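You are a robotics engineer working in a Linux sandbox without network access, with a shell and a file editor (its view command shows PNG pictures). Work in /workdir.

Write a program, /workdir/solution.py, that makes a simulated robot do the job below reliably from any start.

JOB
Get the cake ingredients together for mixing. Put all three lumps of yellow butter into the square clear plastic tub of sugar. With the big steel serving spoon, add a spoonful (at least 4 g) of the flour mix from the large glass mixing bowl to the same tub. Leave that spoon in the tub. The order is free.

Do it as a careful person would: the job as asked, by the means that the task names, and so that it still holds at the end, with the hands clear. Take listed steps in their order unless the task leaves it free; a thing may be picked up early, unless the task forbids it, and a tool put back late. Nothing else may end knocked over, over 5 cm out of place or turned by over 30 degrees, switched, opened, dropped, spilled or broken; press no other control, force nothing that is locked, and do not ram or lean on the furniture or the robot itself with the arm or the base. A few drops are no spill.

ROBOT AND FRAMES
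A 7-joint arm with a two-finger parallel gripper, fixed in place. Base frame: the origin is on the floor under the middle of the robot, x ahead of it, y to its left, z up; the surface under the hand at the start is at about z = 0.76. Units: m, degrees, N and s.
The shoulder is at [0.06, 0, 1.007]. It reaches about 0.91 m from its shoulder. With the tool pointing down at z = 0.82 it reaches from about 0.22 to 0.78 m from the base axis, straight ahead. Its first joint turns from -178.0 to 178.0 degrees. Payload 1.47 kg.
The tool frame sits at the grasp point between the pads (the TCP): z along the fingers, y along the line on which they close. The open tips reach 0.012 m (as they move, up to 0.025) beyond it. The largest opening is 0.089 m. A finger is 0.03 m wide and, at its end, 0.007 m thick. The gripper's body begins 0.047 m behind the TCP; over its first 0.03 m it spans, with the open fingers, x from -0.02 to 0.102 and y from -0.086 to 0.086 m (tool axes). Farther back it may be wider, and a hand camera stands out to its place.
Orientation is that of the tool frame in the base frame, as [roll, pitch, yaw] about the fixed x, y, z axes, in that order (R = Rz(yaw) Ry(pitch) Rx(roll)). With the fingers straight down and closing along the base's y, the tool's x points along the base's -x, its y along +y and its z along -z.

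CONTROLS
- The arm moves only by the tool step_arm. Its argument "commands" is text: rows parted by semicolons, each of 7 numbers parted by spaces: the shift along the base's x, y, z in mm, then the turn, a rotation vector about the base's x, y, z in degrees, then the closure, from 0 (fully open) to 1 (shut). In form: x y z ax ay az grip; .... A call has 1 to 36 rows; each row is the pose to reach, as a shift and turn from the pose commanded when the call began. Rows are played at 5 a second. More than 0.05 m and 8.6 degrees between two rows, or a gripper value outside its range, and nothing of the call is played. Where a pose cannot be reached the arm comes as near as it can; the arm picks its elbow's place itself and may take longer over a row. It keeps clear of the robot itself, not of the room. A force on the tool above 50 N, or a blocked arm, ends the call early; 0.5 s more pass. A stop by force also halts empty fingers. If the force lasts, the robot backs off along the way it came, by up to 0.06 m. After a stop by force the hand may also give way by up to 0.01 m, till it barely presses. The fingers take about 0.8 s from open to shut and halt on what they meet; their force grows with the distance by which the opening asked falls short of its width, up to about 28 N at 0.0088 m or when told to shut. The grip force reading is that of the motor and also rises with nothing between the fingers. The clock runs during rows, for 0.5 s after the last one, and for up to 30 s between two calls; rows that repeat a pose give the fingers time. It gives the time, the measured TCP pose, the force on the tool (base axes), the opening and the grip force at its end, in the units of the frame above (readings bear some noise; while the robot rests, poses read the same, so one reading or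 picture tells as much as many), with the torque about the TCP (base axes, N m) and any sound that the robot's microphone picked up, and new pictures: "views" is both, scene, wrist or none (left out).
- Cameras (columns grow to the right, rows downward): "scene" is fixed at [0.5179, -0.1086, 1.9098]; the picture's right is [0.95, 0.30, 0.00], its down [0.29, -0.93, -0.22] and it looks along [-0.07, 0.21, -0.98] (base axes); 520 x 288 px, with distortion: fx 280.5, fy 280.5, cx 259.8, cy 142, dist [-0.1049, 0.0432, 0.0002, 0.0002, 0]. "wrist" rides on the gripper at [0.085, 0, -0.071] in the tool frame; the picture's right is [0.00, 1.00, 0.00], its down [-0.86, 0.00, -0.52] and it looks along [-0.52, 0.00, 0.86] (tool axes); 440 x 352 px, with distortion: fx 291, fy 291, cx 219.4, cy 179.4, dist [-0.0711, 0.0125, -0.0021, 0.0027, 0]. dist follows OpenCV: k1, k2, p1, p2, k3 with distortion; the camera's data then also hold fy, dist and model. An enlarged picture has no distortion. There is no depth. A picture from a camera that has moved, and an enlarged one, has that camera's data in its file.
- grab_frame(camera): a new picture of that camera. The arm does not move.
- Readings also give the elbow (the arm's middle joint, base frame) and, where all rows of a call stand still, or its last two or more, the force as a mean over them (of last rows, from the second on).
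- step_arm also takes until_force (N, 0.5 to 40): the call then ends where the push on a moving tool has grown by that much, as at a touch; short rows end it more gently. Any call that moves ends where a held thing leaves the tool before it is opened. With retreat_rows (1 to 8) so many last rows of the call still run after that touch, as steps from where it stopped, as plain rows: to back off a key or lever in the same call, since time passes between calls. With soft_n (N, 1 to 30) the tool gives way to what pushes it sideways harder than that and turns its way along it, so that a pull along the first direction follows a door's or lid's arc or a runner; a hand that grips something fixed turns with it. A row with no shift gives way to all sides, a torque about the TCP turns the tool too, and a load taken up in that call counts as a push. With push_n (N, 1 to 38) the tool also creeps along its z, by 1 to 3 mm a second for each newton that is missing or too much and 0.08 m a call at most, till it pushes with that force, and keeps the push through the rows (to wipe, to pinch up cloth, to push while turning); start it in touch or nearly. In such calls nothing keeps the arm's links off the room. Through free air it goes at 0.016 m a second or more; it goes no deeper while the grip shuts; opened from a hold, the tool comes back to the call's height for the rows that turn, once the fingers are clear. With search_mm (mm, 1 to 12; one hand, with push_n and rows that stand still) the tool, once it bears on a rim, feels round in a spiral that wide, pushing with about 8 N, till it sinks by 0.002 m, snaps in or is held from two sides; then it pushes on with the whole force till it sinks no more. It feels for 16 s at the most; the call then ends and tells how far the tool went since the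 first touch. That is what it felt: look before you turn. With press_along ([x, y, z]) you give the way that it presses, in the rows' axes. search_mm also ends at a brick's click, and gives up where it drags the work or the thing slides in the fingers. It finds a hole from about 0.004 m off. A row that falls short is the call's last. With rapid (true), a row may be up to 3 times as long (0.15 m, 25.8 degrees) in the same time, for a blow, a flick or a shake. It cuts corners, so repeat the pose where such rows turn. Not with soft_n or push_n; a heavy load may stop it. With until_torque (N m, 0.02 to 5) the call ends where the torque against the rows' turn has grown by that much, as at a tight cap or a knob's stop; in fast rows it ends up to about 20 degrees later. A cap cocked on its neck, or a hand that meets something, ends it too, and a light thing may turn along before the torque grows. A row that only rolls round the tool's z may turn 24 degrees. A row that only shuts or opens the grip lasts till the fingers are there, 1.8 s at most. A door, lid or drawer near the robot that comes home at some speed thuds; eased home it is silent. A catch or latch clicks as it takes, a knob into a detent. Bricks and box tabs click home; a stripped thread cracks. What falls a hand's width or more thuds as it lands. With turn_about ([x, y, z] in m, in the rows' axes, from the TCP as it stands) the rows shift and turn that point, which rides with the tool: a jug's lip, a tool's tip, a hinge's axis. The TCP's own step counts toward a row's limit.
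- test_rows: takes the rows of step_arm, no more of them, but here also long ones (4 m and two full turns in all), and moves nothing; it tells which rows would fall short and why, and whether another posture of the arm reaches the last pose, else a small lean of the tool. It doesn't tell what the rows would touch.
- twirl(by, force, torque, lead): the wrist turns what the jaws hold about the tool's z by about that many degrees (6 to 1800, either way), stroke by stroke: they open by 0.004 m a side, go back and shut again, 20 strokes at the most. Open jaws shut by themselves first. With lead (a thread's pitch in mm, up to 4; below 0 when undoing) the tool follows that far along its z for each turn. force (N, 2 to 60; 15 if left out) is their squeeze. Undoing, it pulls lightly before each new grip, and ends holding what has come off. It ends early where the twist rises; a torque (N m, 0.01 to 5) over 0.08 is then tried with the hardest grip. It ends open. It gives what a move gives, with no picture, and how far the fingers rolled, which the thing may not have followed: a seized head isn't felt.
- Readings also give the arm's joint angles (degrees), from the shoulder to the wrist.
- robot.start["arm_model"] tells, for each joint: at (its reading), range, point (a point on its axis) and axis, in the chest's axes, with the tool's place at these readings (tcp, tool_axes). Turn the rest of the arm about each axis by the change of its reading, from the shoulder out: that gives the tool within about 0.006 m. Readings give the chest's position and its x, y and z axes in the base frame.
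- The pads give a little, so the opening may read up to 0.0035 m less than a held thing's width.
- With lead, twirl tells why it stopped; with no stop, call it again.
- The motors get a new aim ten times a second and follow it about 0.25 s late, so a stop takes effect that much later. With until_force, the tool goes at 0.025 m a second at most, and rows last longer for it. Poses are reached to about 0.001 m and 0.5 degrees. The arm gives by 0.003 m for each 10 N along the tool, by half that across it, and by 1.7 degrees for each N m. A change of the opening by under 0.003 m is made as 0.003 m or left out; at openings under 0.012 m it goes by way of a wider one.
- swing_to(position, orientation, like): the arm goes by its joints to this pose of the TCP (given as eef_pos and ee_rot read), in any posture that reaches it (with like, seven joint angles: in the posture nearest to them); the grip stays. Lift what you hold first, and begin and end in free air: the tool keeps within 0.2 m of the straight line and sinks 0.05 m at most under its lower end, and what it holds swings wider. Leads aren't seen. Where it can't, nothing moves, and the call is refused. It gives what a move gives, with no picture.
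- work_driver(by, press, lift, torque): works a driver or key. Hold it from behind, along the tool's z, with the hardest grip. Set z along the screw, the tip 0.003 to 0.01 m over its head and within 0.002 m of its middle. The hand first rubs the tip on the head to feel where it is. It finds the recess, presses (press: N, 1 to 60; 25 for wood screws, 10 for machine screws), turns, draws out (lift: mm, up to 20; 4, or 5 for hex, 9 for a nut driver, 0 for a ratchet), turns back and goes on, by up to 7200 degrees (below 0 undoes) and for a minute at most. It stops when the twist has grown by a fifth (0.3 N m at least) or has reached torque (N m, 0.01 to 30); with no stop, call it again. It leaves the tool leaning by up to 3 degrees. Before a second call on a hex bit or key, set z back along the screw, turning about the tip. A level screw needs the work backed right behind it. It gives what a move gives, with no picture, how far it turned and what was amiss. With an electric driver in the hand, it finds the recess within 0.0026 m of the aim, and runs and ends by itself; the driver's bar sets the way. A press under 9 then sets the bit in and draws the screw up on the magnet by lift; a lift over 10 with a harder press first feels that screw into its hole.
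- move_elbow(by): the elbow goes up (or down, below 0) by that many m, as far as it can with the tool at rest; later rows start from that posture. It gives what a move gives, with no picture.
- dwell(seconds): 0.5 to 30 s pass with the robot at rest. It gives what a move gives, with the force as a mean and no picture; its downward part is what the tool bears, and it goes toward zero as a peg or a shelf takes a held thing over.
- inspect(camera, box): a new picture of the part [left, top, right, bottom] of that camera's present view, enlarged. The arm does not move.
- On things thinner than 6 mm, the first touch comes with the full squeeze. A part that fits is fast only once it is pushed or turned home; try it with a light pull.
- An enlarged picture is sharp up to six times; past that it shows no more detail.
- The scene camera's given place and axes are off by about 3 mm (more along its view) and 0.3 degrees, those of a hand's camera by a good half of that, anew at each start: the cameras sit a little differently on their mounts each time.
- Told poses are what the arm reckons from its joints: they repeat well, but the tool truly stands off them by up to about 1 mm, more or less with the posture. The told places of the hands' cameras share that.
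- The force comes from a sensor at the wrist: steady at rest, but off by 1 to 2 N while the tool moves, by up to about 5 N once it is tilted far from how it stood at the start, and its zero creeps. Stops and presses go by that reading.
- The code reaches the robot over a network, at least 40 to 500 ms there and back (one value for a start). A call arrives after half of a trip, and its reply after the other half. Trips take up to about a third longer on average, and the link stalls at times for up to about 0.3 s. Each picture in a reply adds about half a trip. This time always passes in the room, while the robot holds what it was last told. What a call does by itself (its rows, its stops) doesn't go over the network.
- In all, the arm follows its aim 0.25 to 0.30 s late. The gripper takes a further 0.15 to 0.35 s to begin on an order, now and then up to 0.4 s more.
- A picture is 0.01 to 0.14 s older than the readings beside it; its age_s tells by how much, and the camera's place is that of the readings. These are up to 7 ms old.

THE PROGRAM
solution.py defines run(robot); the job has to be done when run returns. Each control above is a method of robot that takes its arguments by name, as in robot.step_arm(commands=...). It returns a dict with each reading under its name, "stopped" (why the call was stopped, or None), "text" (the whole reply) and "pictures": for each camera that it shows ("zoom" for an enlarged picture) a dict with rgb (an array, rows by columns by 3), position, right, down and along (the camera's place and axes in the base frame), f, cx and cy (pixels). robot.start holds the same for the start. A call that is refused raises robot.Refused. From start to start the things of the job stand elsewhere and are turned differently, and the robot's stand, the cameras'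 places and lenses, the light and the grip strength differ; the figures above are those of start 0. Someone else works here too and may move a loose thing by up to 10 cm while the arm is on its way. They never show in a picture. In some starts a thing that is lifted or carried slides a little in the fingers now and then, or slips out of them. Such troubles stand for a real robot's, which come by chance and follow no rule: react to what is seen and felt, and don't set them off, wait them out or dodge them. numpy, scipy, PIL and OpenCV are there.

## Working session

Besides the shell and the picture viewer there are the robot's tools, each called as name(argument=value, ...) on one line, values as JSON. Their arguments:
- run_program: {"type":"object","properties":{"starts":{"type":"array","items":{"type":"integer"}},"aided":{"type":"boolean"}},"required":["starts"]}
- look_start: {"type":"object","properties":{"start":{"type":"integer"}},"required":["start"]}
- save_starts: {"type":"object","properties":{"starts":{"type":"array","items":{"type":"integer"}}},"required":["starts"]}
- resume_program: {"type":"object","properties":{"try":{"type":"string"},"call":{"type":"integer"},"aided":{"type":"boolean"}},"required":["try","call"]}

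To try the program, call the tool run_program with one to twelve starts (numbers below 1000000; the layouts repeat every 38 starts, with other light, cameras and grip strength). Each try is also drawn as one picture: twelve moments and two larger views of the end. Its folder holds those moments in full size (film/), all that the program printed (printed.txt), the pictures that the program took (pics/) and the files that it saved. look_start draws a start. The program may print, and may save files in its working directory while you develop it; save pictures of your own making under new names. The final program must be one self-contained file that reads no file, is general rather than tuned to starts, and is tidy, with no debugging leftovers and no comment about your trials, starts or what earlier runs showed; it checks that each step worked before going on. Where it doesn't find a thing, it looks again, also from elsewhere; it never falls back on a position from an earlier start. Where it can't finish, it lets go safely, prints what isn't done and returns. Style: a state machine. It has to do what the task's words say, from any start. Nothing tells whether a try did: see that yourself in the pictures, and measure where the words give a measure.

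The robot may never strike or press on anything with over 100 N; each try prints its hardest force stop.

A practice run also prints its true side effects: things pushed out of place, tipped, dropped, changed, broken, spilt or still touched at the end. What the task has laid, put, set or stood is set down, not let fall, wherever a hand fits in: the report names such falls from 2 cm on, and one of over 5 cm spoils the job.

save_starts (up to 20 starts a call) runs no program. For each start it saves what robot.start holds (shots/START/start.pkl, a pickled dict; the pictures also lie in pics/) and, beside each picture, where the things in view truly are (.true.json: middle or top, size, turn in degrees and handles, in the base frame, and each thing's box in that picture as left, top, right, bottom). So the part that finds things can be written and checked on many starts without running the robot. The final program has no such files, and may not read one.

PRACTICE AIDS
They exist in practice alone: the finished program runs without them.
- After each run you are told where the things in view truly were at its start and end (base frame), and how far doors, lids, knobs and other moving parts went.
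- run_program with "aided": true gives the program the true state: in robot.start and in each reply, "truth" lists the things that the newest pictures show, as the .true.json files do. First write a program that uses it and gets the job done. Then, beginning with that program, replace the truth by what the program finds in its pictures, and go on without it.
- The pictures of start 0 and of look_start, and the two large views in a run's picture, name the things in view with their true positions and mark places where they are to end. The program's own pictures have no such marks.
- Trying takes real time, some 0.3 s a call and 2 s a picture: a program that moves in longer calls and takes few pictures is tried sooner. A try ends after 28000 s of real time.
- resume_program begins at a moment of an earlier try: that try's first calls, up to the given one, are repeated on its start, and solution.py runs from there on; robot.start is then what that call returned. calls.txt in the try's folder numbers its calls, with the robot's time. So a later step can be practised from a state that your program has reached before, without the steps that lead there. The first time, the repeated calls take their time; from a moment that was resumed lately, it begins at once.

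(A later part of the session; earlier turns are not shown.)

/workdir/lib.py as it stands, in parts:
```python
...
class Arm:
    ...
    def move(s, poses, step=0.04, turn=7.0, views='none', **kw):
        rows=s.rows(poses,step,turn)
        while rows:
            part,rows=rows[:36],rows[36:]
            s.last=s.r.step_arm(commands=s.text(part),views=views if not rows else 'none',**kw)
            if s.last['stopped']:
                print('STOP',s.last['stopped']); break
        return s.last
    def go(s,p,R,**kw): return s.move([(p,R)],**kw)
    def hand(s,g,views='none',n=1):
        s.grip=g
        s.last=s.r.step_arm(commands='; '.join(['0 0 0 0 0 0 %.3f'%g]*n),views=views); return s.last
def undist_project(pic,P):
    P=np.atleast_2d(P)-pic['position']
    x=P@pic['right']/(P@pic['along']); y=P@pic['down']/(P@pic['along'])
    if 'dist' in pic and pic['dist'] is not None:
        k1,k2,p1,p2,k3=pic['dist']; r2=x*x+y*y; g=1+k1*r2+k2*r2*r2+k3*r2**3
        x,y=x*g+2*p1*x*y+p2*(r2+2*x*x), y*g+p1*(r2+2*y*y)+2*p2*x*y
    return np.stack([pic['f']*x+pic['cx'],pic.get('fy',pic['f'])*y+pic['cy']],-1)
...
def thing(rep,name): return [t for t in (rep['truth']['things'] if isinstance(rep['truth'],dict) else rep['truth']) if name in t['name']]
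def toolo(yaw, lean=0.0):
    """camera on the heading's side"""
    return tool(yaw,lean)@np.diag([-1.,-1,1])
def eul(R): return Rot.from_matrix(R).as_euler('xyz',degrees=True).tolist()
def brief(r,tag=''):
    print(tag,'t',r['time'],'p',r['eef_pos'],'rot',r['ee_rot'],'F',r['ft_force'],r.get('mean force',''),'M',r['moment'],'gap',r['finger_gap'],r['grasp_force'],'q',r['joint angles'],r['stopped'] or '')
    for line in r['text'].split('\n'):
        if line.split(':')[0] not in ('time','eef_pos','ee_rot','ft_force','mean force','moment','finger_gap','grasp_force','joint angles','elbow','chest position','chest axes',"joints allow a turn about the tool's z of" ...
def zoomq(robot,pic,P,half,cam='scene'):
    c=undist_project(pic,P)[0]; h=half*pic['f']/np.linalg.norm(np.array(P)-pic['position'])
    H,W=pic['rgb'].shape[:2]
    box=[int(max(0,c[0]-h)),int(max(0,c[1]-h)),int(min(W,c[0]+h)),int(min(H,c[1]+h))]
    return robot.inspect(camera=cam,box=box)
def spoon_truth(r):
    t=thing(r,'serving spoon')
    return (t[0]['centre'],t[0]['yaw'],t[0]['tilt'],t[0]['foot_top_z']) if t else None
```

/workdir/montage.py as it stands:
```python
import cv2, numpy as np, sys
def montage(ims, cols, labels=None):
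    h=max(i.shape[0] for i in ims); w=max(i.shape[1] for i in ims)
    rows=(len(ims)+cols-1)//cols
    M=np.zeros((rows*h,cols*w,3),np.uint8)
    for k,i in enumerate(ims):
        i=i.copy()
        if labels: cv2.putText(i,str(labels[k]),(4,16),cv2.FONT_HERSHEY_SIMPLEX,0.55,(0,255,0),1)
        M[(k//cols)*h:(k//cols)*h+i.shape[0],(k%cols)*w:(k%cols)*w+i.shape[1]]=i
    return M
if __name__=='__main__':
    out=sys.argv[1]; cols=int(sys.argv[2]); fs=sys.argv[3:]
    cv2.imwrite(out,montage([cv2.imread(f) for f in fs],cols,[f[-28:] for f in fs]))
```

```bash
cd /workdir; P=runs/004_start0/pics; ls $P/*.png | wc -l;  python3 montage.py tmp/m1.png 4 $P/00[1-9]_wrist.png $P/01*_wrist.png $P/*_zoom.png; head -8 runs/004_start0/printed.txt
```

```text
20
swing t 3.1 p [0.6003, -0.0606, 1.1199] rot [-180.0, 0.1, 7.1] F [-0.3, 0.1, -0.1]  M [-0.02, -0.04, 0.0] gap 0.0888 0.1 q [-2.5, 15.6, -5.0, 72.0, 1.4, 92.5, -14.4] 
 t 5.4 p [0.6996, -0.0592, 1.0507] rot [-180.0, -10.3, 7.0] F [0.1, 0.4, 0.0]  M [-0.06, 0.01, -0.01] gap 0.0888 0.0 q [-3.2, 25.9, -4.1, 71.5, 4.5, 72.7, -14.7] 
 t 8.0 p [0.6821, -0.0619, 0.9952] rot [179.8, -41.8, 6.8] F [-0.1, 0.4, -0.1]  M [-0.03, -0.03, -0.03] gap 0.0888 0.0 q [-8.6, 8.2, 3.9, 119.5, 33.2, 13.1, -41.6] 
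 t 9.9 p [0.7409, -0.0559, 0.9299] rot [-179.9, -42.1, 7.3] F [-0.1, 0.6, -0.4]  M [-0.07, -0.05, -0.05] gap 0.0396 0.1 q [-11.3, 24.3, 9.2, 108.7, 35.1, 7.1, -45.1] 
 t 12.9 p [0.7762, -0.051, 0.8902] rot [-179.9, -42.0, 6.8] F [-0.1, 0.5, -0.1]  M [-0.05, -0.02, -0.05] gap 0.0396 0.1 q [-9.2, 34.1, 8.2, 100.6, 33.6, 5.1, -43.5] 
closed t 14.5 p [0.7763, -0.0506, 0.8904] rot [-179.9, -42.0, 6.8] F [-0.2, 0.5, 0.0] [-0.26, 0.55, -0.16] M [-0.05, -0.04, -0.06] gap 0.018 27.9 q [-9.2, 34.1, 8.2, 100.6, 33.6, 5.1, -43.4] 
([0.702, -0.06, 0.833], -173.0, 33, [0.759, 0.907])
 t 17.3 p [0.7763, -0.0506, 0.8904] rot [-179.9, -42.0, 6.8] F [0.0, 0.6, 0.0] [-0.08, 0.57, -0.04] M [-0.06, -0.04, -0.06] gap 0.018 27.9 q [-9.2, 34.1, 8.2, 100.6, 33.6, 5.1, -43.5] 
```

View /workdir/tmp/m1.png

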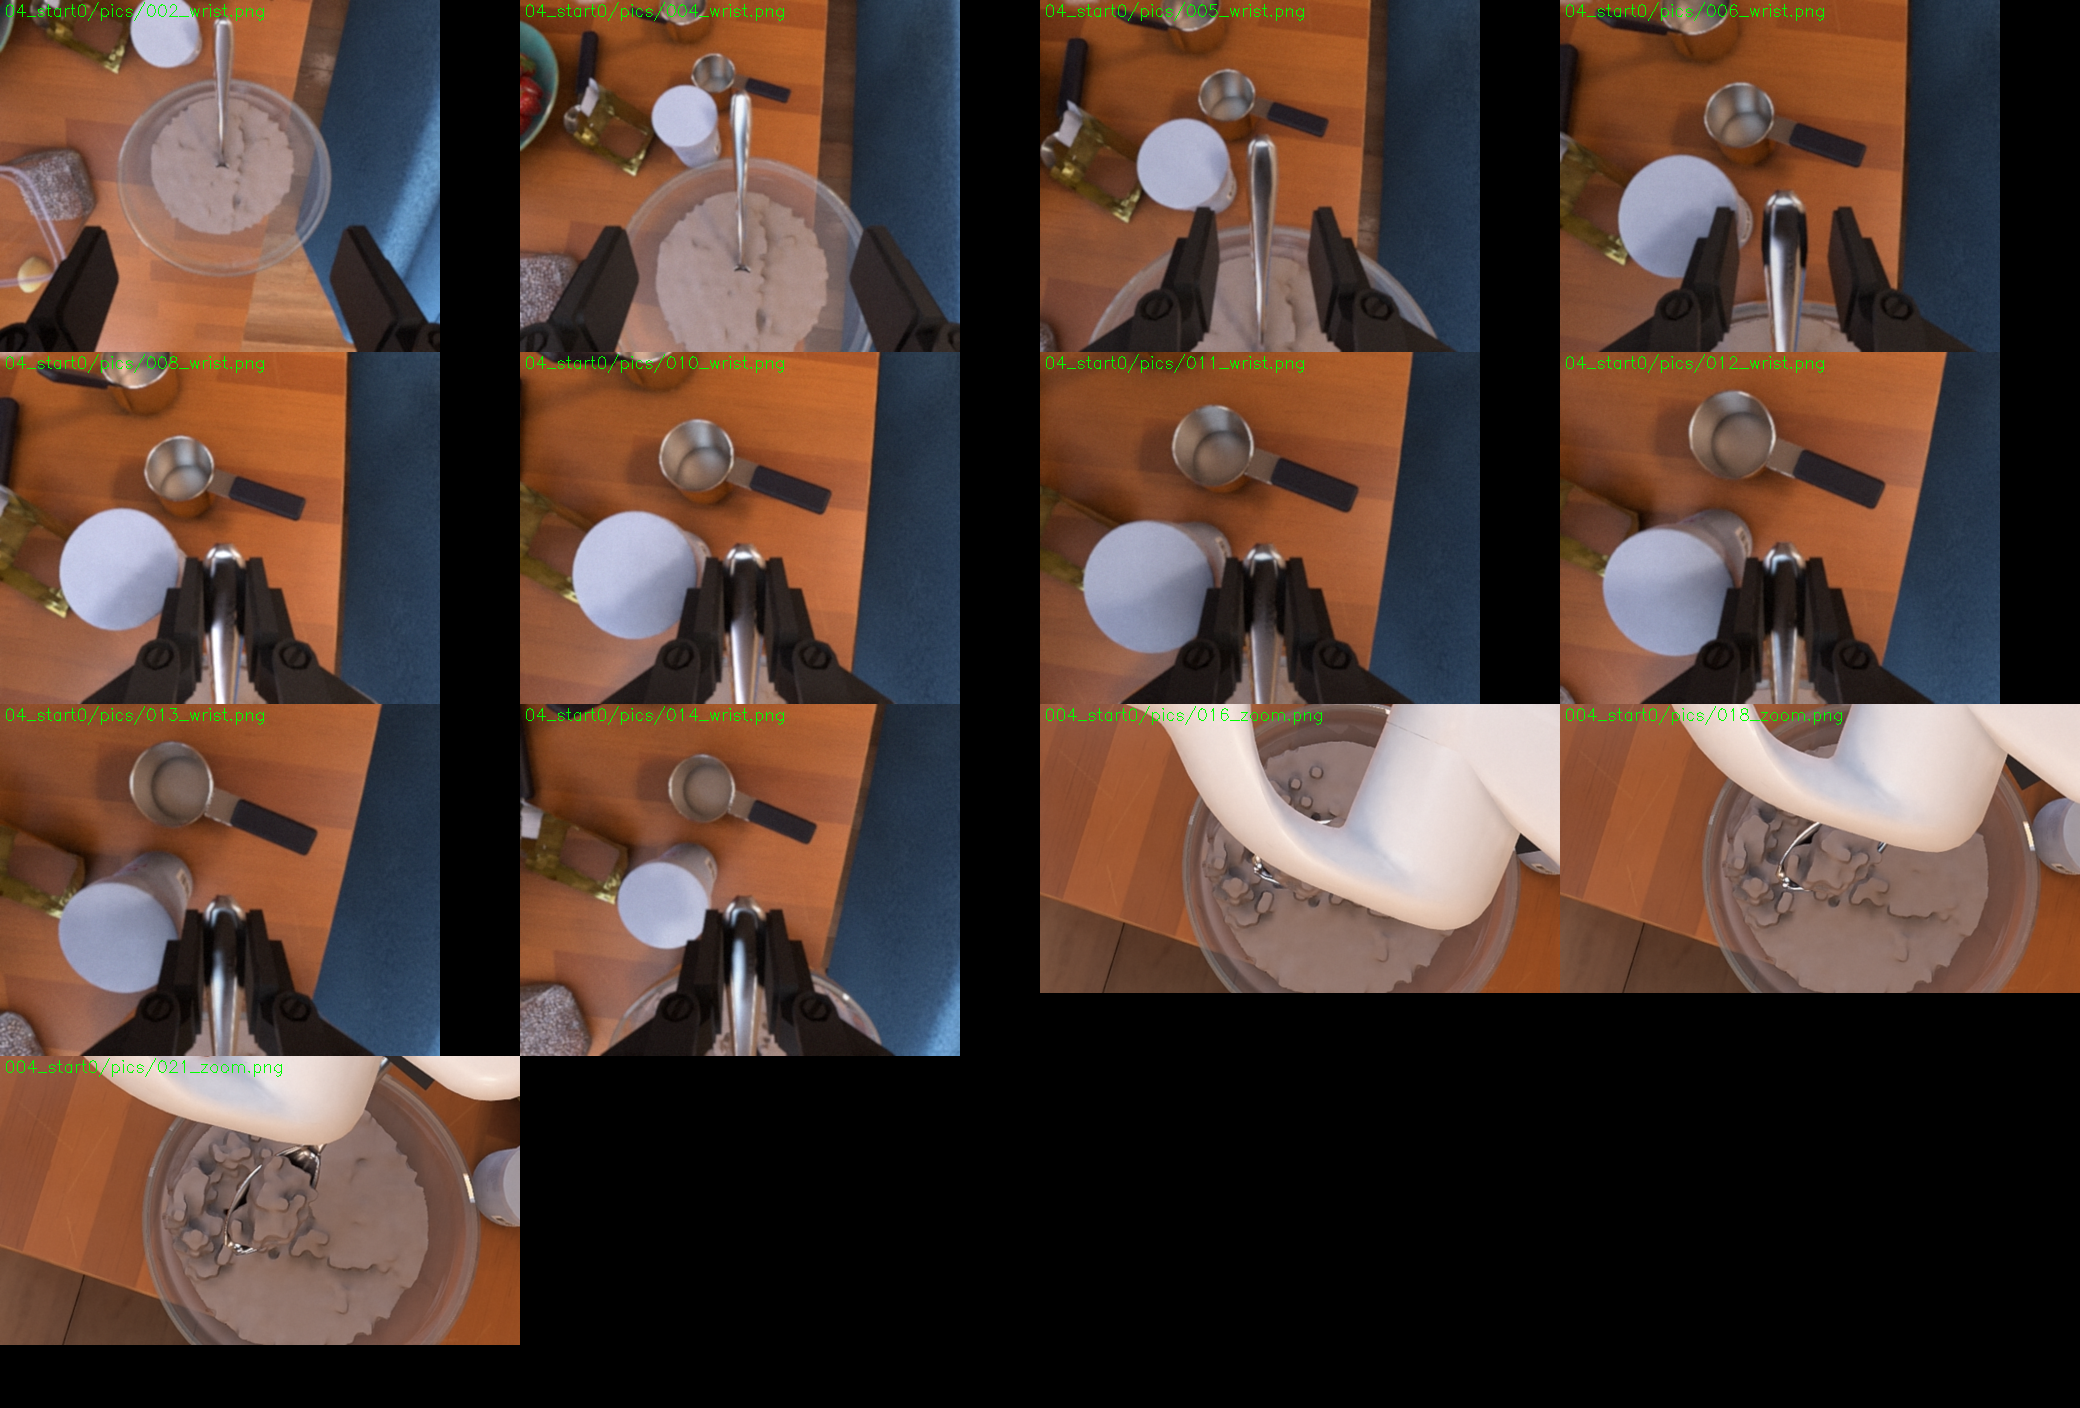

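```bash
cd /workdir; cat > exp3.py <<'E'
def run(robot):
    a=Arm(robot); st=robot.start; sc=st['pictures']['scene']
    tb=thing(st,'tub')[0]; tub=np.array(tb['centre'])
    a.last=robot.swing_to(position=[0.55,0.2,1.15],orientation=eul(toolo(10,0)),like=[20,10,0,90,0,80,0]); brief(a.last,'swing')
    # silhouettes: the tool's x toward the scene camera, then its y
    P=np.array([0.62,0.05,1.25]); v=sc['position']-P; v/=np.linalg.norm(v)
    z=np.array([1.,0,0]); z-=v*(z@v); z/=np.linalg.norm(z)
    R=np.stack([v,np.cross(z,v),z],1)
    a.go(P,R)
    for g in (0,0.45,0.55,0.8):
        a.hand(g); r=zoomq(robot,sc,P-z*0.04,0.1); print(g,a.last['finger_gap'])
        pickle.dump((r['pictures']['zoom'],a.p,a.R,a.last['finger_gap']),open('sil_x_%d.pkl'%(g*100),'wb'))
    a.hand(0.55)
    a.go(P,R@Rot.from_euler('z',90,degrees=True).as_matrix())
    r=zoomq(robot,sc,P-z*0.06,0.13)
    pickle.dump((r['pictures']['zoom'],a.p,a.R,a.last['finger_gap']),open('sil_y.pkl','wb'))
    a.hand(0)
    a.go([0.55,0.2,1.15],toolo(10,0))
    for b in thing(st,'butter piece'):
        c=np.array(b['centre']); az=np.degrees(np.arctan2(c[1],c[0]))
        yaw=b['yaw']+(90 if b['size'][0]<b['size'][1] else 0)
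        yaw=az+(yaw-az+90)%180-90
        R=toolo(yaw)
        a.grip=0.25
        r=a.go([c[0],c[1],1.0],R,views='wrist'); brief(r,'above')
        r=a.go([c[0],c[1],b['foot_top_z'][1]+0.05],R,views='wrist'); brief(r,'near')
        r=a.go([c[0],c[1],c[2]+0.012],R,step=0.015); 
        w=min(b['size'][:2])
        r=a.hand(1-(w-0.004)/0.0888,views='wrist'); brief(r,'closed')
        r=a.go([c[0],c[1],0.98],R,views='wrist'); brief(r,'lifted'); print(thing(r,'butter piece'))
        ty=tb['yaw']+45; ty=20+(ty-20+45)%90-45
        r=a.go([tub[0],tub[1],0.98],toolo(ty),views='wrist'); brief(r,'over')
        r=a.go([tub[0],tub[1],0.90],toolo(ty))
        r=a.go([tub[0],tub[1],0.83],toolo(ty),until_force=2,views='wrist'); brief(r,'down'); print(thing(r,'butter piece'))
        a.go(a.p+[0,0,0.006],a.R)
        r=a.hand(1-(w+0.008)/0.0888,views='wrist'); brief(r,'open')
        r=a.go([tub[0],tub[1],1.0],toolo(ty),views='wrist'); brief(r,'up'); print(thing(r,'butter piece'),thing(r,'plastic tub'))
E
cat lib.py exp3.py > solution.py
```

```text
(no output)
```

run_program(starts=[0], aided=true)

```text
start 0: the program ran to its end; ended at 91 s after 48 calls; force stops 0; side effects: tub was pushed out of place; tub is still touched; butter does not stay where it was left; picture: runs/005_start0/film.png
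truly, at the start (base frame, m): butter piece middle [0.321, 0.377, 0.784], turned 103.0 degrees; clear plastic tub middle [0.593, 0.16, 0.831], turned 107.0 degrees; butter piece middle [0.673, 0.537, 0.789], turned -97.0 degrees; butter piece middle [0.437, 0.208, 0.782], turned -145.0 degrees; steel serving spoon middle [0.702, -0.06, 0.833], turned -173.0 degrees; large glass mixing bowl middle [0.654, -0.067, 0.813], turned -90.0 degrees
truly, at the end (base frame, m): butter piece middle [0.596, 0.164, 0.948], turned 66.0 degrees; clear plastic tub middle [0.592, 0.16, 0.978], turned 107.0 degrees; butter piece middle [0.673, 0.537, 0.789], turned -97.0 degrees; butter piece middle [0.5, 0.256, 0.782], turned -152.0 degrees; steel serving spoon middle [0.702, -0.06, 0.833], turned -173.0 degrees; large glass mixing bowl middle [0.654, -0.067, 0.813], turned -90.0 degrees; salt mill plunger middle [0.718, 0.351, 0.878], slid to -0.0 (shut 0.0, open 0.016); baking powder lid middle [0.794, 0.002, 0.857], turned -105.0 degrees; steel salt mill middle [0.718, 0.351, 0.812], turned -90.0 degrees; strawberry middle [0.776, 0.26, 0.781], turned 8.0 degrees; strawberry middle [0.797, 0.228, 0.78], turned -134.0 degrees; gold butter wrapper middle [0.798, 0.101, 0.788], turned -112.0 degrees; strawberry middle [0.817, 0.214, 0.788], turned -168.0 degrees; strawberry middle [0.794, 0.278, 0.784], turned 71.0 degrees; strawberry middle [0.814, 0.249, 0.784], turned -62.0 degrees; strawberry middle [0.78, 0.304, 0.781], turned 33.0 degrees
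truly, parts that move: salt mill plunger slides from 0 (shut) to 16 (open) mm: -0 at the start, -0 to -0 on the way, -0 at the end
aw': 66.0, 'tilt': 5, 'foot_top_z': [0.777, 0.828]}, {'name': 'butter piece', 'centre': [0.673, 0.537, 0.789], 'size': [0.037, 0.055, 0.058], 'yaw': -97.0, 'tilt': 0, 'foot_top_z': [0.76, 0.818]}, {'name': 'butter piece', 'centre': [0.5, 0.256, 0.782], 'size': [0.042, 0.037, 0.044], 'yaw': -152.0, 'tilt': 0, 'foot_top_z': [0.76, 0.804]}]
over t 77.9 p [0.5937, 0.1601, 0.9798] rot [-179.7, 0.2, 62.2] F [0.0, -0.2, -0.4]  M [0.04, 0.0, 0.01] gap 0.0324 0.1 q [45.8, 19.6, -34.5, 93.3, 11.7, 71.1, -53.3] 
STOP stopped in row 2: the force on the tool changed by as much as was asked; the commanded pose now lies on the row's line, as far along as the tool got
down t 82.5 p [0.5928, 0.1601, 0.8467] rot [179.7, -0.2, 62.2] F [-0.3, -0.3, -1.4]  M [0.01, -0.04, 0.0] gap 0.032 0.0 q [42.9, 27.0, -29.5, 105.7, 16.6, 51.2, -56.6] stopped in row 2: the force on the tool changed by as much as was asked; the commanded pose now lies on the row's line, as far along as the tool got
    >> stopped in row 2: the force on the tool changed by as much as was asked; the commanded pose now lies on the row's line, as far along as the tool got
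[{'name': 'butter piece', 'centre': [0.596, 0.163, 0.802], 'size': [0.041, 0.038, 0.048], 'yaw': 66.0, 'tilt': 5, 'foot_top_z': [0.776, 0.828]}, {'name': 'butter piece', 'centre': [0.673, 0.537, 0.789], 'size': [0.037, 0.055, 0.058], 'yaw': -97.0, 'tilt': 0, 'foot_top_z': [0.76, 0.818]}, {'name': 'butter piece', 'centre': [0.5, 0.256, 0.782], 'size': [0.042, 0.037, 0.044], 'yaw': -152.0, 'tilt': 0, 'foot_top_z': [0.76, 0.804]}]
open t 89.3 p [0.593, 0.1601, 0.8532] rot [179.7, -0.3, 62.2] F [0.2, -0.1, -1.2] [0.01, -0.18, -0.61] M [-0.02, -0.01, 0.02] gap 0.0344 0.0 q [43.0, 26.3, -29.7, 105.4, 16.2, 52.1, -56.4] 
up t 90.9 p [0.5923, 0.1598, 0.999] rot [180.0, 0.1, 62.2] F [0.5, -0.3, -3.1]  M [0.03, 0.07, 0.0] gap 0.0344 0.0 q [42.6, 17.9, -30.7, 91.5, 9.4, 73.3, -51.7] 
[{'name': 'butter piece', 'centre': [0.595, 0.164, 0.947], 'size': [0.041, 0.038, 0.048], 'yaw': 66.0, 'tilt': 7, 'foot_top_z': [0.921, 0.974]}, {'name': 'butter piece', 'centre': [0.673, 0.537, 0.789], 'size': [0.037, 0.055, 0.058], 'yaw': -97.0, 'tilt': 0, 'foot_top_z': [0.76, 0.818]}, {'name': 'butter piece', 'centre': [0.5, 0.256, 0.782], 'size': [0.042, 0.037, 0.044], 'yaw': -152.0, 'tilt': 0, 'foot_top_z': [0.76, 0.804]}] [{'name': 'clear plastic tub', 'centre': [0.592, 0.16, 0.977], 'size': [0.121, 0.121, 0.142], 'yaw': 107.0, 'tilt': 0, 'foot_top_z': [0.905, 1.048]}]
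```

```bash
cd /workdir; R=runs/005_start0; P=$R/pics; ls $R; sed -e "s/'size': [^]]*], //g" -e "s/'name': //g" -e "s/stopped in row.*//" $R/printed.txt | cut -c1-330; python3 montage.py tmp/m1.png 4 $P/*_zoom.png $(ls $P/*_wrist.png | sed -n 2,12p)
```

```text
calls.txt
film
film.png
pics
printed.txt
sil_x_0.pkl
sil_x_45.pkl
sil_x_55.pkl
sil_x_80.pkl
sil_y.pkl
solution.py
swing t 3.6 p [0.5499, 0.2002, 1.1498] rot [-180.0, 0.2, 10.0] F [0.3, 0.4, -0.4]  M [-0.06, 0.05, 0.0] gap 0.0888 0.1 q [22.2, 14.4, 0.0, 68.5, 0.1, 97.3, 12.2] 
0 0.0888
0.45 0.0488
0.55 0.04
0.8 0.018
above t 30.7 p [0.3201, 0.3778, 0.9988] rot [179.7, 0.4, 102.9] F [0.4, 0.2, -0.3]  M [-0.02, 0.05, -0.01] gap 0.0664 0.1 q [77.6, -3.3, -21.4, 115.1, -1.8, 68.1, -46.0] 
near t 32.6 p [0.3219, 0.3766, 0.8581] rot [-179.9, 0.1, 102.7] F [-0.2, 0.3, -0.4]  M [-0.05, -0.03, 0.0] gap 0.0664 0.0 q [80.6, 7.4, -25.8, 128.2, 4.5, 45.4, -50.9] 
closed t 35.9 p [0.3202, 0.3775, 0.7957] rot [179.9, -0.1, 103.2] F [0.4, 0.2, -0.3] [0.36, 0.22, -0.25] M [-0.02, 0.05, 0.0] gap 0.0348 2.7 q [78.2, 15.2, -22.6, 130.8, 10.1, 35.4, -55.2] 
lifted t 37.8 p [0.3211, 0.3764, 0.98] rot [-179.9, -0.3, 103.3] F [0.2, 0.1, -1.1]  M [-0.01, 0.03, -0.01] gap 0.0348 2.9 q [77.6, -2.9, -22.1, 117.8, -0.9, 64.8, -47.4] 
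[{'butter piece', 'centre': [0.322, 0.376, 0.968], 'yaw': 103.0, 'tilt': 0, 'foot_top_z': [0.944, 0.993]}, {'butter piece', 'centre': [0.673, 0.537, 0.789], 'yaw': -97.0, 'tilt': 0, 'foot_top_z': [0.76, 0.818]}, {'butter piece', 'centre': [0.437, 0.208, 0.782], 'yaw': -145.0, 'tilt': 0, 'foot_top_z': [0.76, 0.804]}]
over t 40.4 p [0.5936, 0.1608, 0.98] rot [-179.8, -0.1, 62.1] F [0.4, 0.2, -0.7]  M [-0.01, 0.05, -0.01] gap 0.0348 3.2 q [53.0, 21.5, -43.6, 93.4, 15.6, 71.5, -55.8] 
STOP 
down t 44.7 p [0.5927, 0.1594, 0.8556] rot [179.8, -0.3, 62.0] F [0.2, -0.1, -0.4]  M [0.01, 0.02, 0.0] gap 0.0344 12.2 q [51.1, 28.8, -39.5, 104.9, 22.4, 53.9, -60.2] 
    >> 
[{'butter piece', 'centre': [0.593, 0.159, 0.844], 'yaw': 62.0, 'tilt': 0, 'foot_top_z': [0.82, 0.868]}, {'butter piece', 'centre': [0.673, 0.537, 0.789], 'yaw': -97.0, 'tilt': 0, 'foot_top_z': [0.76, 0.818]}, {'butter piece', 'centre': [0.437, 0.208, 0.782], 'yaw': -145.0, 'tilt': 0, 'foot_top_z': [0.76, 0.804]}]
STOP 
open t 47.0 p [0.5926, 0.1602, 0.8624] rot [179.9, -0.2, 62.1] F [0.2, 0.0, -0.3] [0.23, 0.04, -0.34] M [0.0, 0.02, 0.0] gap 0.0456 0.2 q [51.3, 28.3, -39.7, 104.5, 21.8, 54.8, -59.8] 
up t 48.6 p [0.5925, 0.1597, 0.9995] rot [179.8, -0.2, 62.1] F [0.1, 0.1, -0.7]  M [0.0, 0.01, 0.0] gap 0.0456 0.0 q [51.3, 19.7, -41.5, 91.7, 13.5, 73.4, -54.4] 
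[{'butter piece', 'centre': [0.594, 0.163, 0.803], 'yaw': 65.0, 'tilt': 4, 'foot_top_z': [0.777, 0.829]}, {'butter piece', 'centre': [0.673, 0.537, 0.789], 'yaw': -97.0, 'tilt': 0, 'foot_top_z': [0.76, 0.818]}, {'butter piece', 'centre': [0.437, 0.208, 0.782], 'yaw': -145.0, 'tilt': 0, 'foot_top_z': [0.76, 0.804]}] [{'clear plas
above t 50.8 p [0.6345, 0.36, 0.9992] rot [-179.9, 0.1, 25.2] F [0.0, -0.4, -0.1]  M [0.05, 0.0, 0.0] gap 0.0664 0.0 q [39.7, 58.7, -34.0, 25.3, 29.1, 99.8, 0.5] 
    >> out of reach, approached as far as the arm can: row 6 (row 6: the arm is stretched; short by 0.027 m and 5.0 degrees)
near t 51.8 p [0.6346, 0.3625, 0.9976] rot [-179.8, 0.0, 25.0] F [0.1, -0.1, -0.1]  M [0.02, 0.01, -0.01] gap 0.0664 0.0 q [39.3, 59.1, -32.6, 24.5, 28.1, 99.6, 1.3] 
    >> out of reach, approached as far as the arm can: row 1 (row 1: the arm is stretched; short by 0.034 m and 5.0 degrees)
closed t 54.8 p [0.6355, 0.3704, 0.9861] rot [-179.8, -0.2, 23.2] F [0.1, 0.0, -0.1] [0.08, 0.0, -0.04] M [0.0, 0.01, 0.0] gap 0.0324 0.0 q [36.8, 62.4, -24.9, 18.9, 22.5, 100.1, 5.7] 
lifted t 55.9 p [0.6352, 0.3714, 0.9851] rot [-179.8, -0.2, 22.4] F [0.4, -0.3, -0.4]  M [0.03, 0.05, 0.01] gap 0.0324 0.1 q [36.7, 62.7, -24.9, 18.4, 22.6, 100.3, 6.5] 
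    >> out of reach, approached as far as the arm can: row 1 (row 1: the arm is stretched; short by 0.033 m and 5.0 degrees)
[{'butter piece', 'centre': [0.594, 0.163, 0.803], 'yaw': 65.0, 'tilt': 4, 'foot_top_z': [0.777, 0.829]}, {'butter piece', 'centre': [0.673, 0.537, 0.789], 'yaw': -97.0, 'tilt': 0, 'foot_top_z': [0.76, 0.818]}, {'butter piece', 'centre': [0.437, 0.208, 0.782], 'yaw': -145.0, 'tilt': 0, 'foot_top_z': [0.76, 0.804]}]
over t 58.3 p [0.5937, 0.1599, 0.9805] rot [179.9, -0.1, 61.9] F [0.0, -0.5, -0.4]  M [0.05, 0.0, 0.01] gap 0.0324 0.0 q [43.9, 18.7, -32.0, 93.9, 10.4, 70.3, -52.2] 
STOP 
down t 63.0 p [0.5931, 0.1599, 0.8524] rot [-180.0, 0.2, 62.0] F [-0.6, 0.0, -0.3]  M [0.01, -0.02, -0.01] gap 0.0324 0.0 q [43.2, 26.9, -30.0, 104.8, 16.3, 52.8, -56.2] 
    >> 
[{'butter piece', 'centre': [0.596, 0.163, 0.803], 'yaw': 65.0, 'tilt': 4, 'foot_top_z': [0.777, 0.829]}, {'butter piece', 'centre': [0.673, 0.537, 0.789], 'yaw': -97.0, 'tilt': 0, 'foot_top_z': [0.76, 0.818]}, {'butter piece', 'centre': [0.437, 0.208, 0.782], 'yaw': -145.0, 'tilt': 0, 'foot_top_z': [0.76, 0.804]}]
open t 65.6 p [0.5933, 0.1598, 0.8591] rot [-180.0, 0.1, 62.0] F [0.2, -0.2, -0.4] [0.21, -0.2, -0.32] M [0.02, 0.03, -0.01] gap 0.0444 0.0 q [43.2, 26.3, -30.1, 104.4, 15.9, 53.6, -55.9] 
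up t 67.2 p [0.592, 0.16, 0.9996] rot [-179.9, -0.4, 62.1] F [0.0, -0.4, -0.7]  M [0.05, -0.01, 0.0] gap 0.0444 0.0 q [42.9, 17.6, -31.0, 92.0, 9.8, 72.9, -51.8] 
[{'butter piece', 'centre': [0.596, 0.163, 0.803], 'yaw': 66.0, 'tilt': 4, 'foot_top_z': [0.777, 0.828]}, {'butter piece', 'centre': [0.673, 0.537, 0.789], 'yaw': -97.0, 'tilt': 0, 'foot_top_z': [0.76, 0.818]}, {'butter piece', 'centre': [0.437, 0.208, 0.782], 'yaw': -145.0, 'tilt': 0, 'foot_top_z': [0.76, 0.804]}] [{'clear plas
above t 69.0 p [0.4372, 0.2082, 0.9993] rot [179.9, 0.2, 34.9] F [0.0, -0.2, -0.6]  M [0.03, 0.01, 0.0] gap 0.0664 0.1 q [54.0, -9.2, -23.6, 120.6, -4.0, 68.0, -2.7] 
near t 70.8 p [0.4373, 0.2075, 0.8548] rot [-180.0, 0.0, 35.0] F [0.3, -0.4, -0.3]  M [0.06, 0.04, 0.0] gap 0.0664 0.1 q [52.1, 2.3, -23.3, 134.6, 1.3, 43.3, -7.1] 
closed t 74.2 p [0.4371, 0.2081, 0.7938] rot [179.9, 0.0, 35.0] F [0.3, 0.0, -0.2] [0.21, -0.06, -0.14] M [0.0, 0.04, 0.0] gap 0.0324 0.0 q [57.0, 11.6, -27.5, 136.8, 9.6, 33.3, -13.1] 
lifted t 76.0 p [0.4365, 0.2081, 0.9793] rot [179.9, -0.1, 35.0] F [0.3, -0.2, -0.1]  M [0.02, 0.06, 0.0] gap 0.0324 0.1 q [56.7, -8.9, -26.3, 123.6, -4.4, 64.3, -2.5] 
[{'butter piece', 'centre': [0.596, 0.163, 0.802], 'yaw': 66.0, 'tilt': 5, 'foot_top_z': [0.777, 0.828]}, {'butter piece', 'centre': [0.673, 0.537, 0.789], 'yaw': -97.0, 'tilt': 0, 'foot_top_z': [0.76, 0.818]}, {'butter piece', 'centre': [0.5, 0.256, 0.782], 'yaw': -152.0, 'tilt': 0, 'foot_top_z': [0.76, 0.804]}]
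over t 77.9 p [0.5937, 0.1601, 0.9798] rot [-179.7, 0.2, 62.2] F [0.0, -0.2, -0.4]  M [0.04, 0.0, 0.01] gap 0.0324 0.1 q [45.8, 19.6, -34.5, 93.3, 11.7, 71.1, -53.3] 
STOP 
down t 82.5 p [0.5928, 0.1601, 0.8467] rot [179.7, -0.2, 62.2] F [-0.3, -0.3, -1.4]  M [0.01, -0.04, 0.0] gap 0.032 0.0 q [42.9, 27.0, -29.5, 105.7, 16.6, 51.2, -56.6] 
    >> 
[{'butter piece', 'centre': [0.596, 0.163, 0.802], 'yaw': 66.0, 'tilt': 5, 'foot_top_z': [0.776, 0.828]}, {'butter piece', 'centre': [0.673, 0.537, 0.789], 'yaw': -97.0, 'tilt': 0, 'foot_top_z': [0.76, 0.818]}, {'butter piece', 'centre': [0.5, 0.256, 0.782], 'yaw': -152.0, 'tilt': 0, 'foot_top_z': [0.76, 0.804]}]
open t 89.3 p [0.593, 0.1601, 0.8532] rot [179.7, -0.3, 62.2] F [0.2, -0.1, -1.2] [0.01, -0.18, -0.61] M [-0.02, -0.01, 0.02] gap 0.0344 0.0 q [43.0, 26.3, -29.7, 105.4, 16.2, 52.1, -56.4] 
up t 90.9 p [0.5923, 0.1598, 0.999] rot [180.0, 0.1, 62.2] F [0.5, -0.3, -3.1]  M [0.03, 0.07, 0.0] gap 0.0344 0.0 q [42.6, 17.9, -30.7, 91.5, 9.4, 73.3, -51.7] 
[{'butter piece', 'centre': [0.595, 0.164, 0.947], 'yaw': 66.0, 'tilt': 7, 'foot_top_z': [0.921, 0.974]}, {'butter piece', 'centre': [0.673, 0.537, 0.789], 'yaw': -97.0, 'tilt': 0, 'foot_top_z': [0.76, 0.818]}, {'butter piece', 'centre': [0.5, 0.256, 0.782], 'yaw': -152.0, 'tilt': 0, 'foot_top_z': [0.76, 0.804]}] [{'clear plasti
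```

View /workdir/tmp/m1.png

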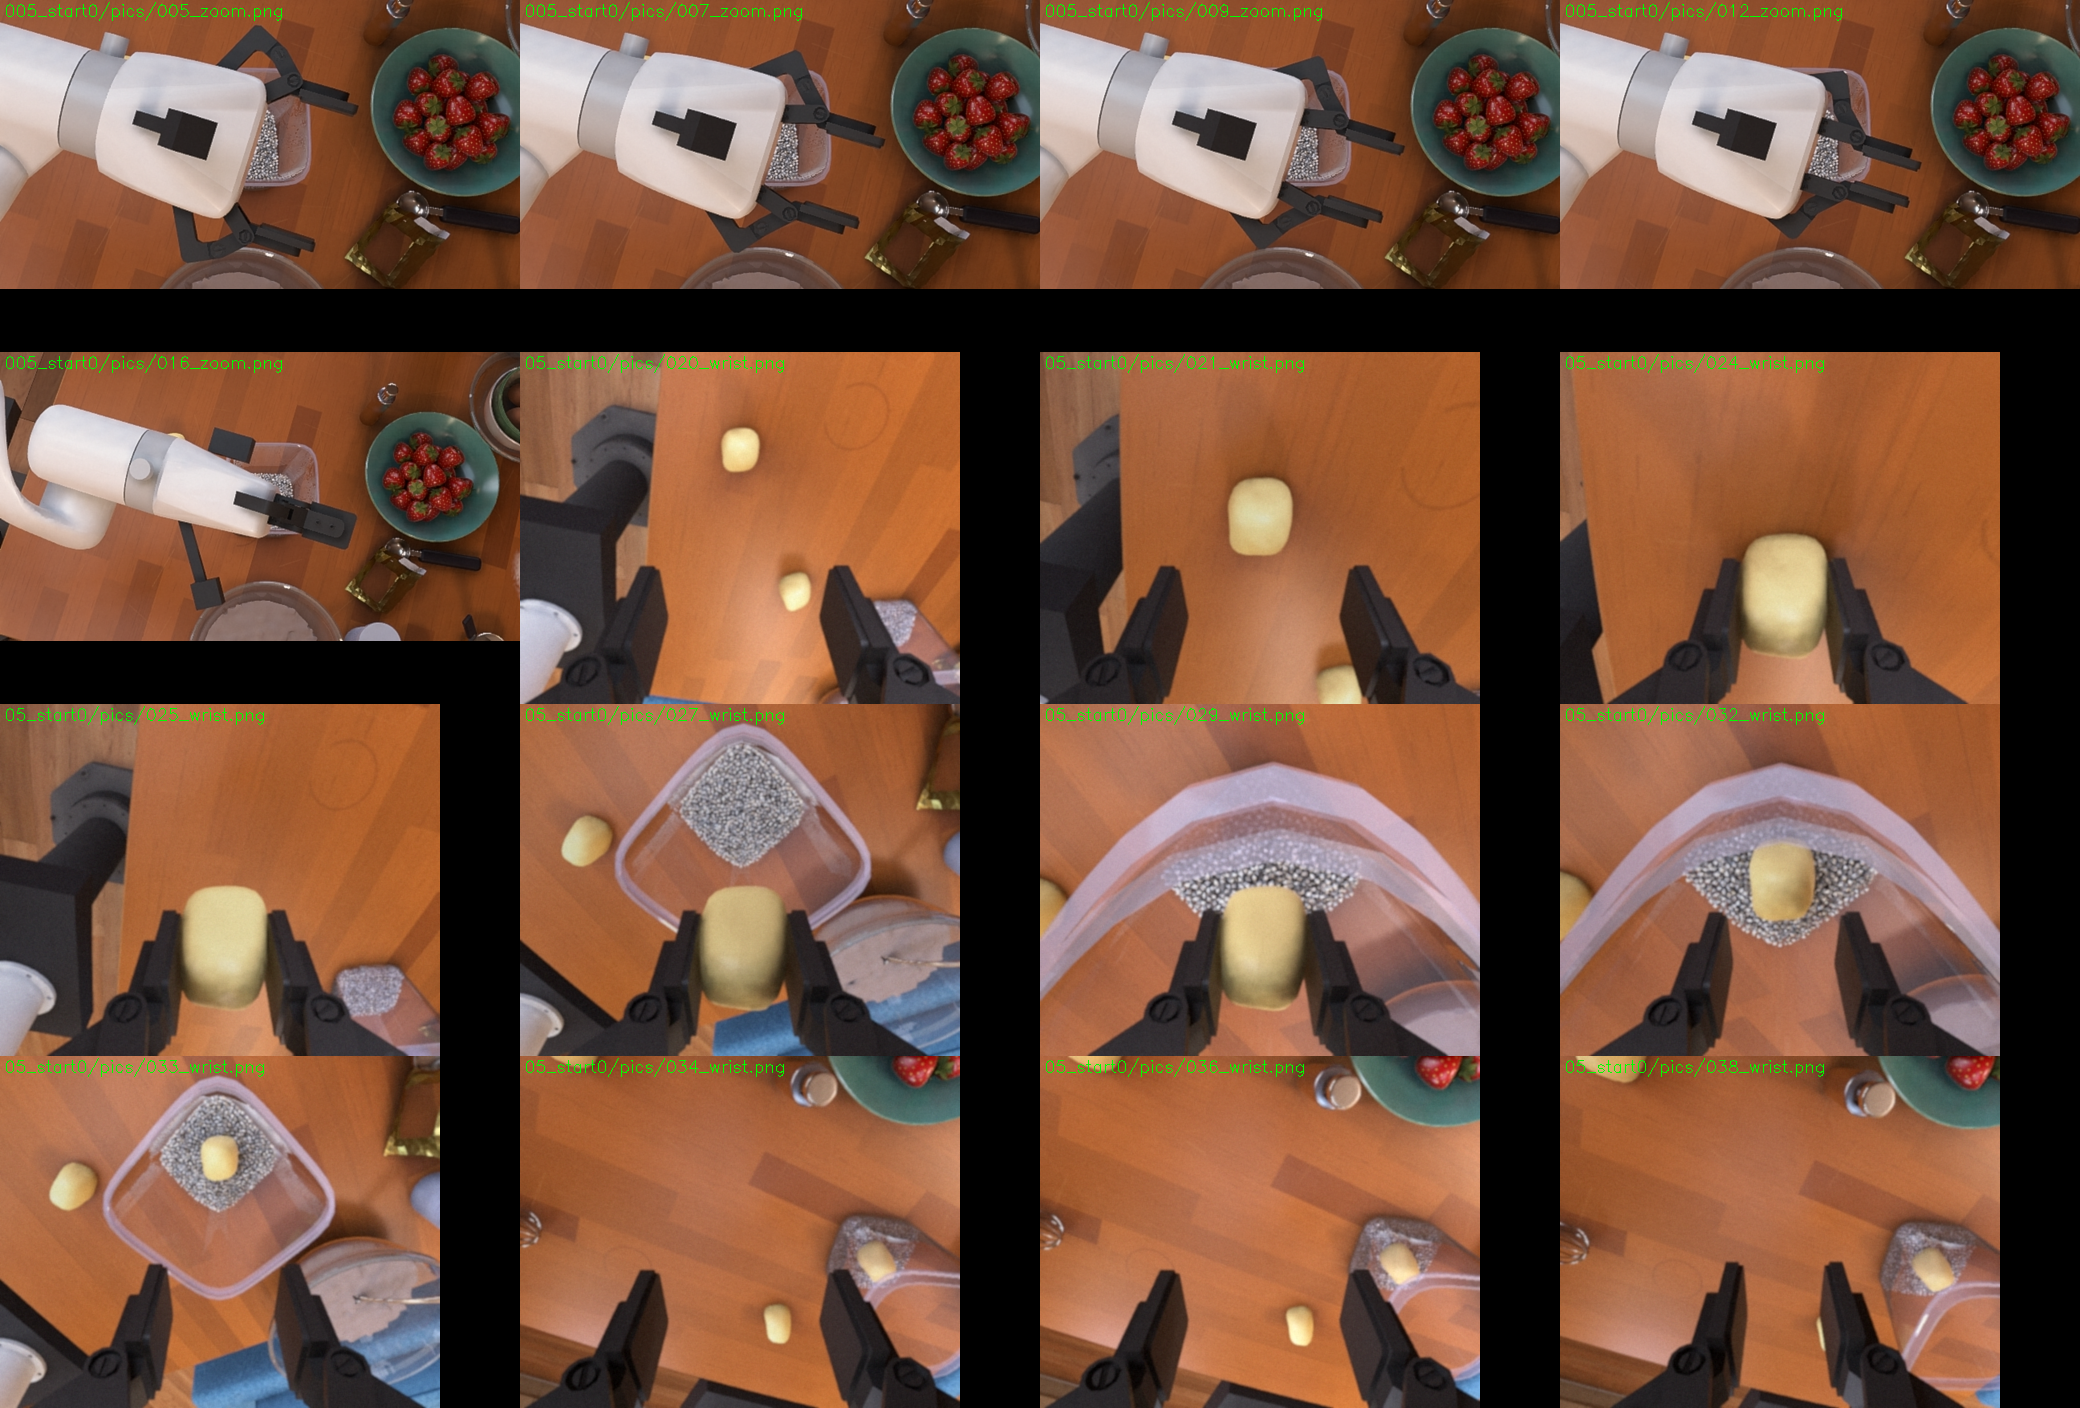

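```bash
cd /workdir; cat > tmp/sil.py <<'E'
import sys; sys.path.insert(0,'/workdir')
from lib import *
from montage import montage
ims=[]
for f,ax in (('sil_x_0',1),('sil_x_55',1),('sil_x_80',1),('sil_y',0)):
    pic,p,R,gap=pickle.load(open(f'runs/005_start0/{f}.pkl','rb'))
    s=2.2
    u,v=np.meshgrid((np.arange(480)-240)/s/1000,(np.arange(520)-430)/s/1000)
    P=p+u[...,None]*R[:,ax]+v[...,None]*R[:,2]
    q=undist_project(pic,P.reshape(-1,3)).reshape(520,480,2).astype(np.float32)
    im=cv2.remap(pic['rgb'][...,::-1].copy(),q[...,0],q[...,1],cv2.INTER_CUBIC)
    im=(255*(im/255.)**0.6).astype(np.uint8)
    for mm in range(-100,101,20):
        x=int(240+mm*s); cv2.line(im,(x,0),(x,519),(0,255,0) if mm==0 else (255,200,0),1); cv2.putText(im,str(mm),(x-10,515),0,0.35,(0,0,0))
    for mm in range(-180,41,20):
        y=int(430+mm*s); cv2.line(im,(0,y),(479,y),(0,255,0) if mm==0 else (255,200,0),1); cv2.putText(im,str(mm),(0,y-2),0,0.35,(0,0,0))
    ims.append(im)
cv2.imwrite('tmp/m1.png',montage(ims,4))
E
python3 tmp/sil.py
```

```text
(no output)
```

View /workdir/tmp/m1.png

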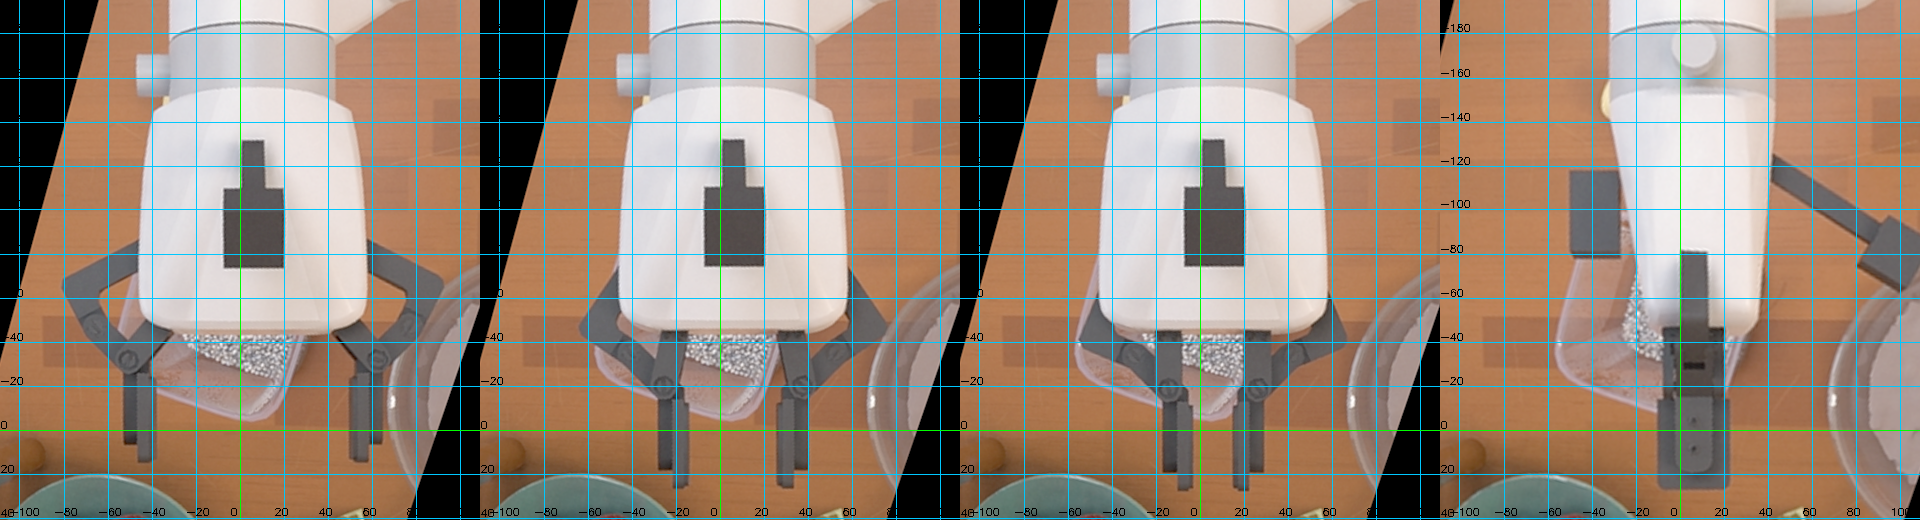

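```bash
cd /workdir; cat >> lib.py <<'E'
import builtins
_log=open('log.txt','w')
def print(*a,**k): builtins.print(*a,file=_log,flush=True)
def U(yaw,t): return np.array([np.cos(np.radians(t))*np.cos(np.radians(yaw)),np.cos(np.radians(t))*np.sin(np.radians(yaw)),np.sin(np.radians(t))])
E
cat > exp4.py <<'E'
def run(robot):
    a=Arm(robot); st=robot.start; sc=st['pictures']['scene']
    s=thing(st,'spoon')[0]; tub=thing(st,'tub')[0]['centre']
    off={0.564:0.095,0.496:0.08,0.555:0.065,0.472:0.105}[tub[0]]
    c=np.array(s['centre']); yaw=s['yaw']+180; t=s['tilt']
    u=U(yaw,t); G=c+u*off; lean=45
    R=toolo(yaw,lean)
    a.last=robot.swing_to(position=[0.6,-0.06,1.12],orientation=eul(toolo(yaw,0)),like=[0,10,0,90,0,80,0])
    a.grip=0.55
    W=G-R[:,2]*0.008+[0.02,0,0.06]; RW=toolo(yaw,lean-30)
    r=a.go(W+[0,0,0.03],RW); a.go(W,RW)
    for i in range(3): r=robot.dwell(seconds=2); print('tare',r['time'],r['mean force'],r['moment'])
    r=a.go(G-R[:,2]*0.06,R)
    r=a.go(G-R[:,2]*0.008,R,step=0.01)
    r=a.hand(1.0,views='wrist'); print(off,'closed',r['finger_gap'],r['grasp_force'],spoon_truth(r))
    g=a.p.copy()
    r=a.move([(g+[0.005,0,0.004],toolo(yaw,lean-10)),(g+[0.02,0,0.012],RW)],step=0.004,turn=1.5); brief(r); print(spoon_truth(r))
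    r=a.go(W,RW,step=0.008); print(spoon_truth(r))
    for i in range(12): r=robot.dwell(seconds=2); print('load',r['time'],r['mean force'],r['moment'],r['finger_gap'],spoon_truth(r))
    r=robot.grab_frame(camera='wrist')
    h=a.p-u*0.18
    r=a.go(a.p+[-0.06,0.14,0],toolo(yaw+60,lean-30),step=0.008,turn=3); print(spoon_truth(r))
    zoomq(robot,sc,a.p-U(yaw+60,5)*0.17,0.1)
E
cat lib.py exp4.py > solution.py
```

```text
(no output)
```

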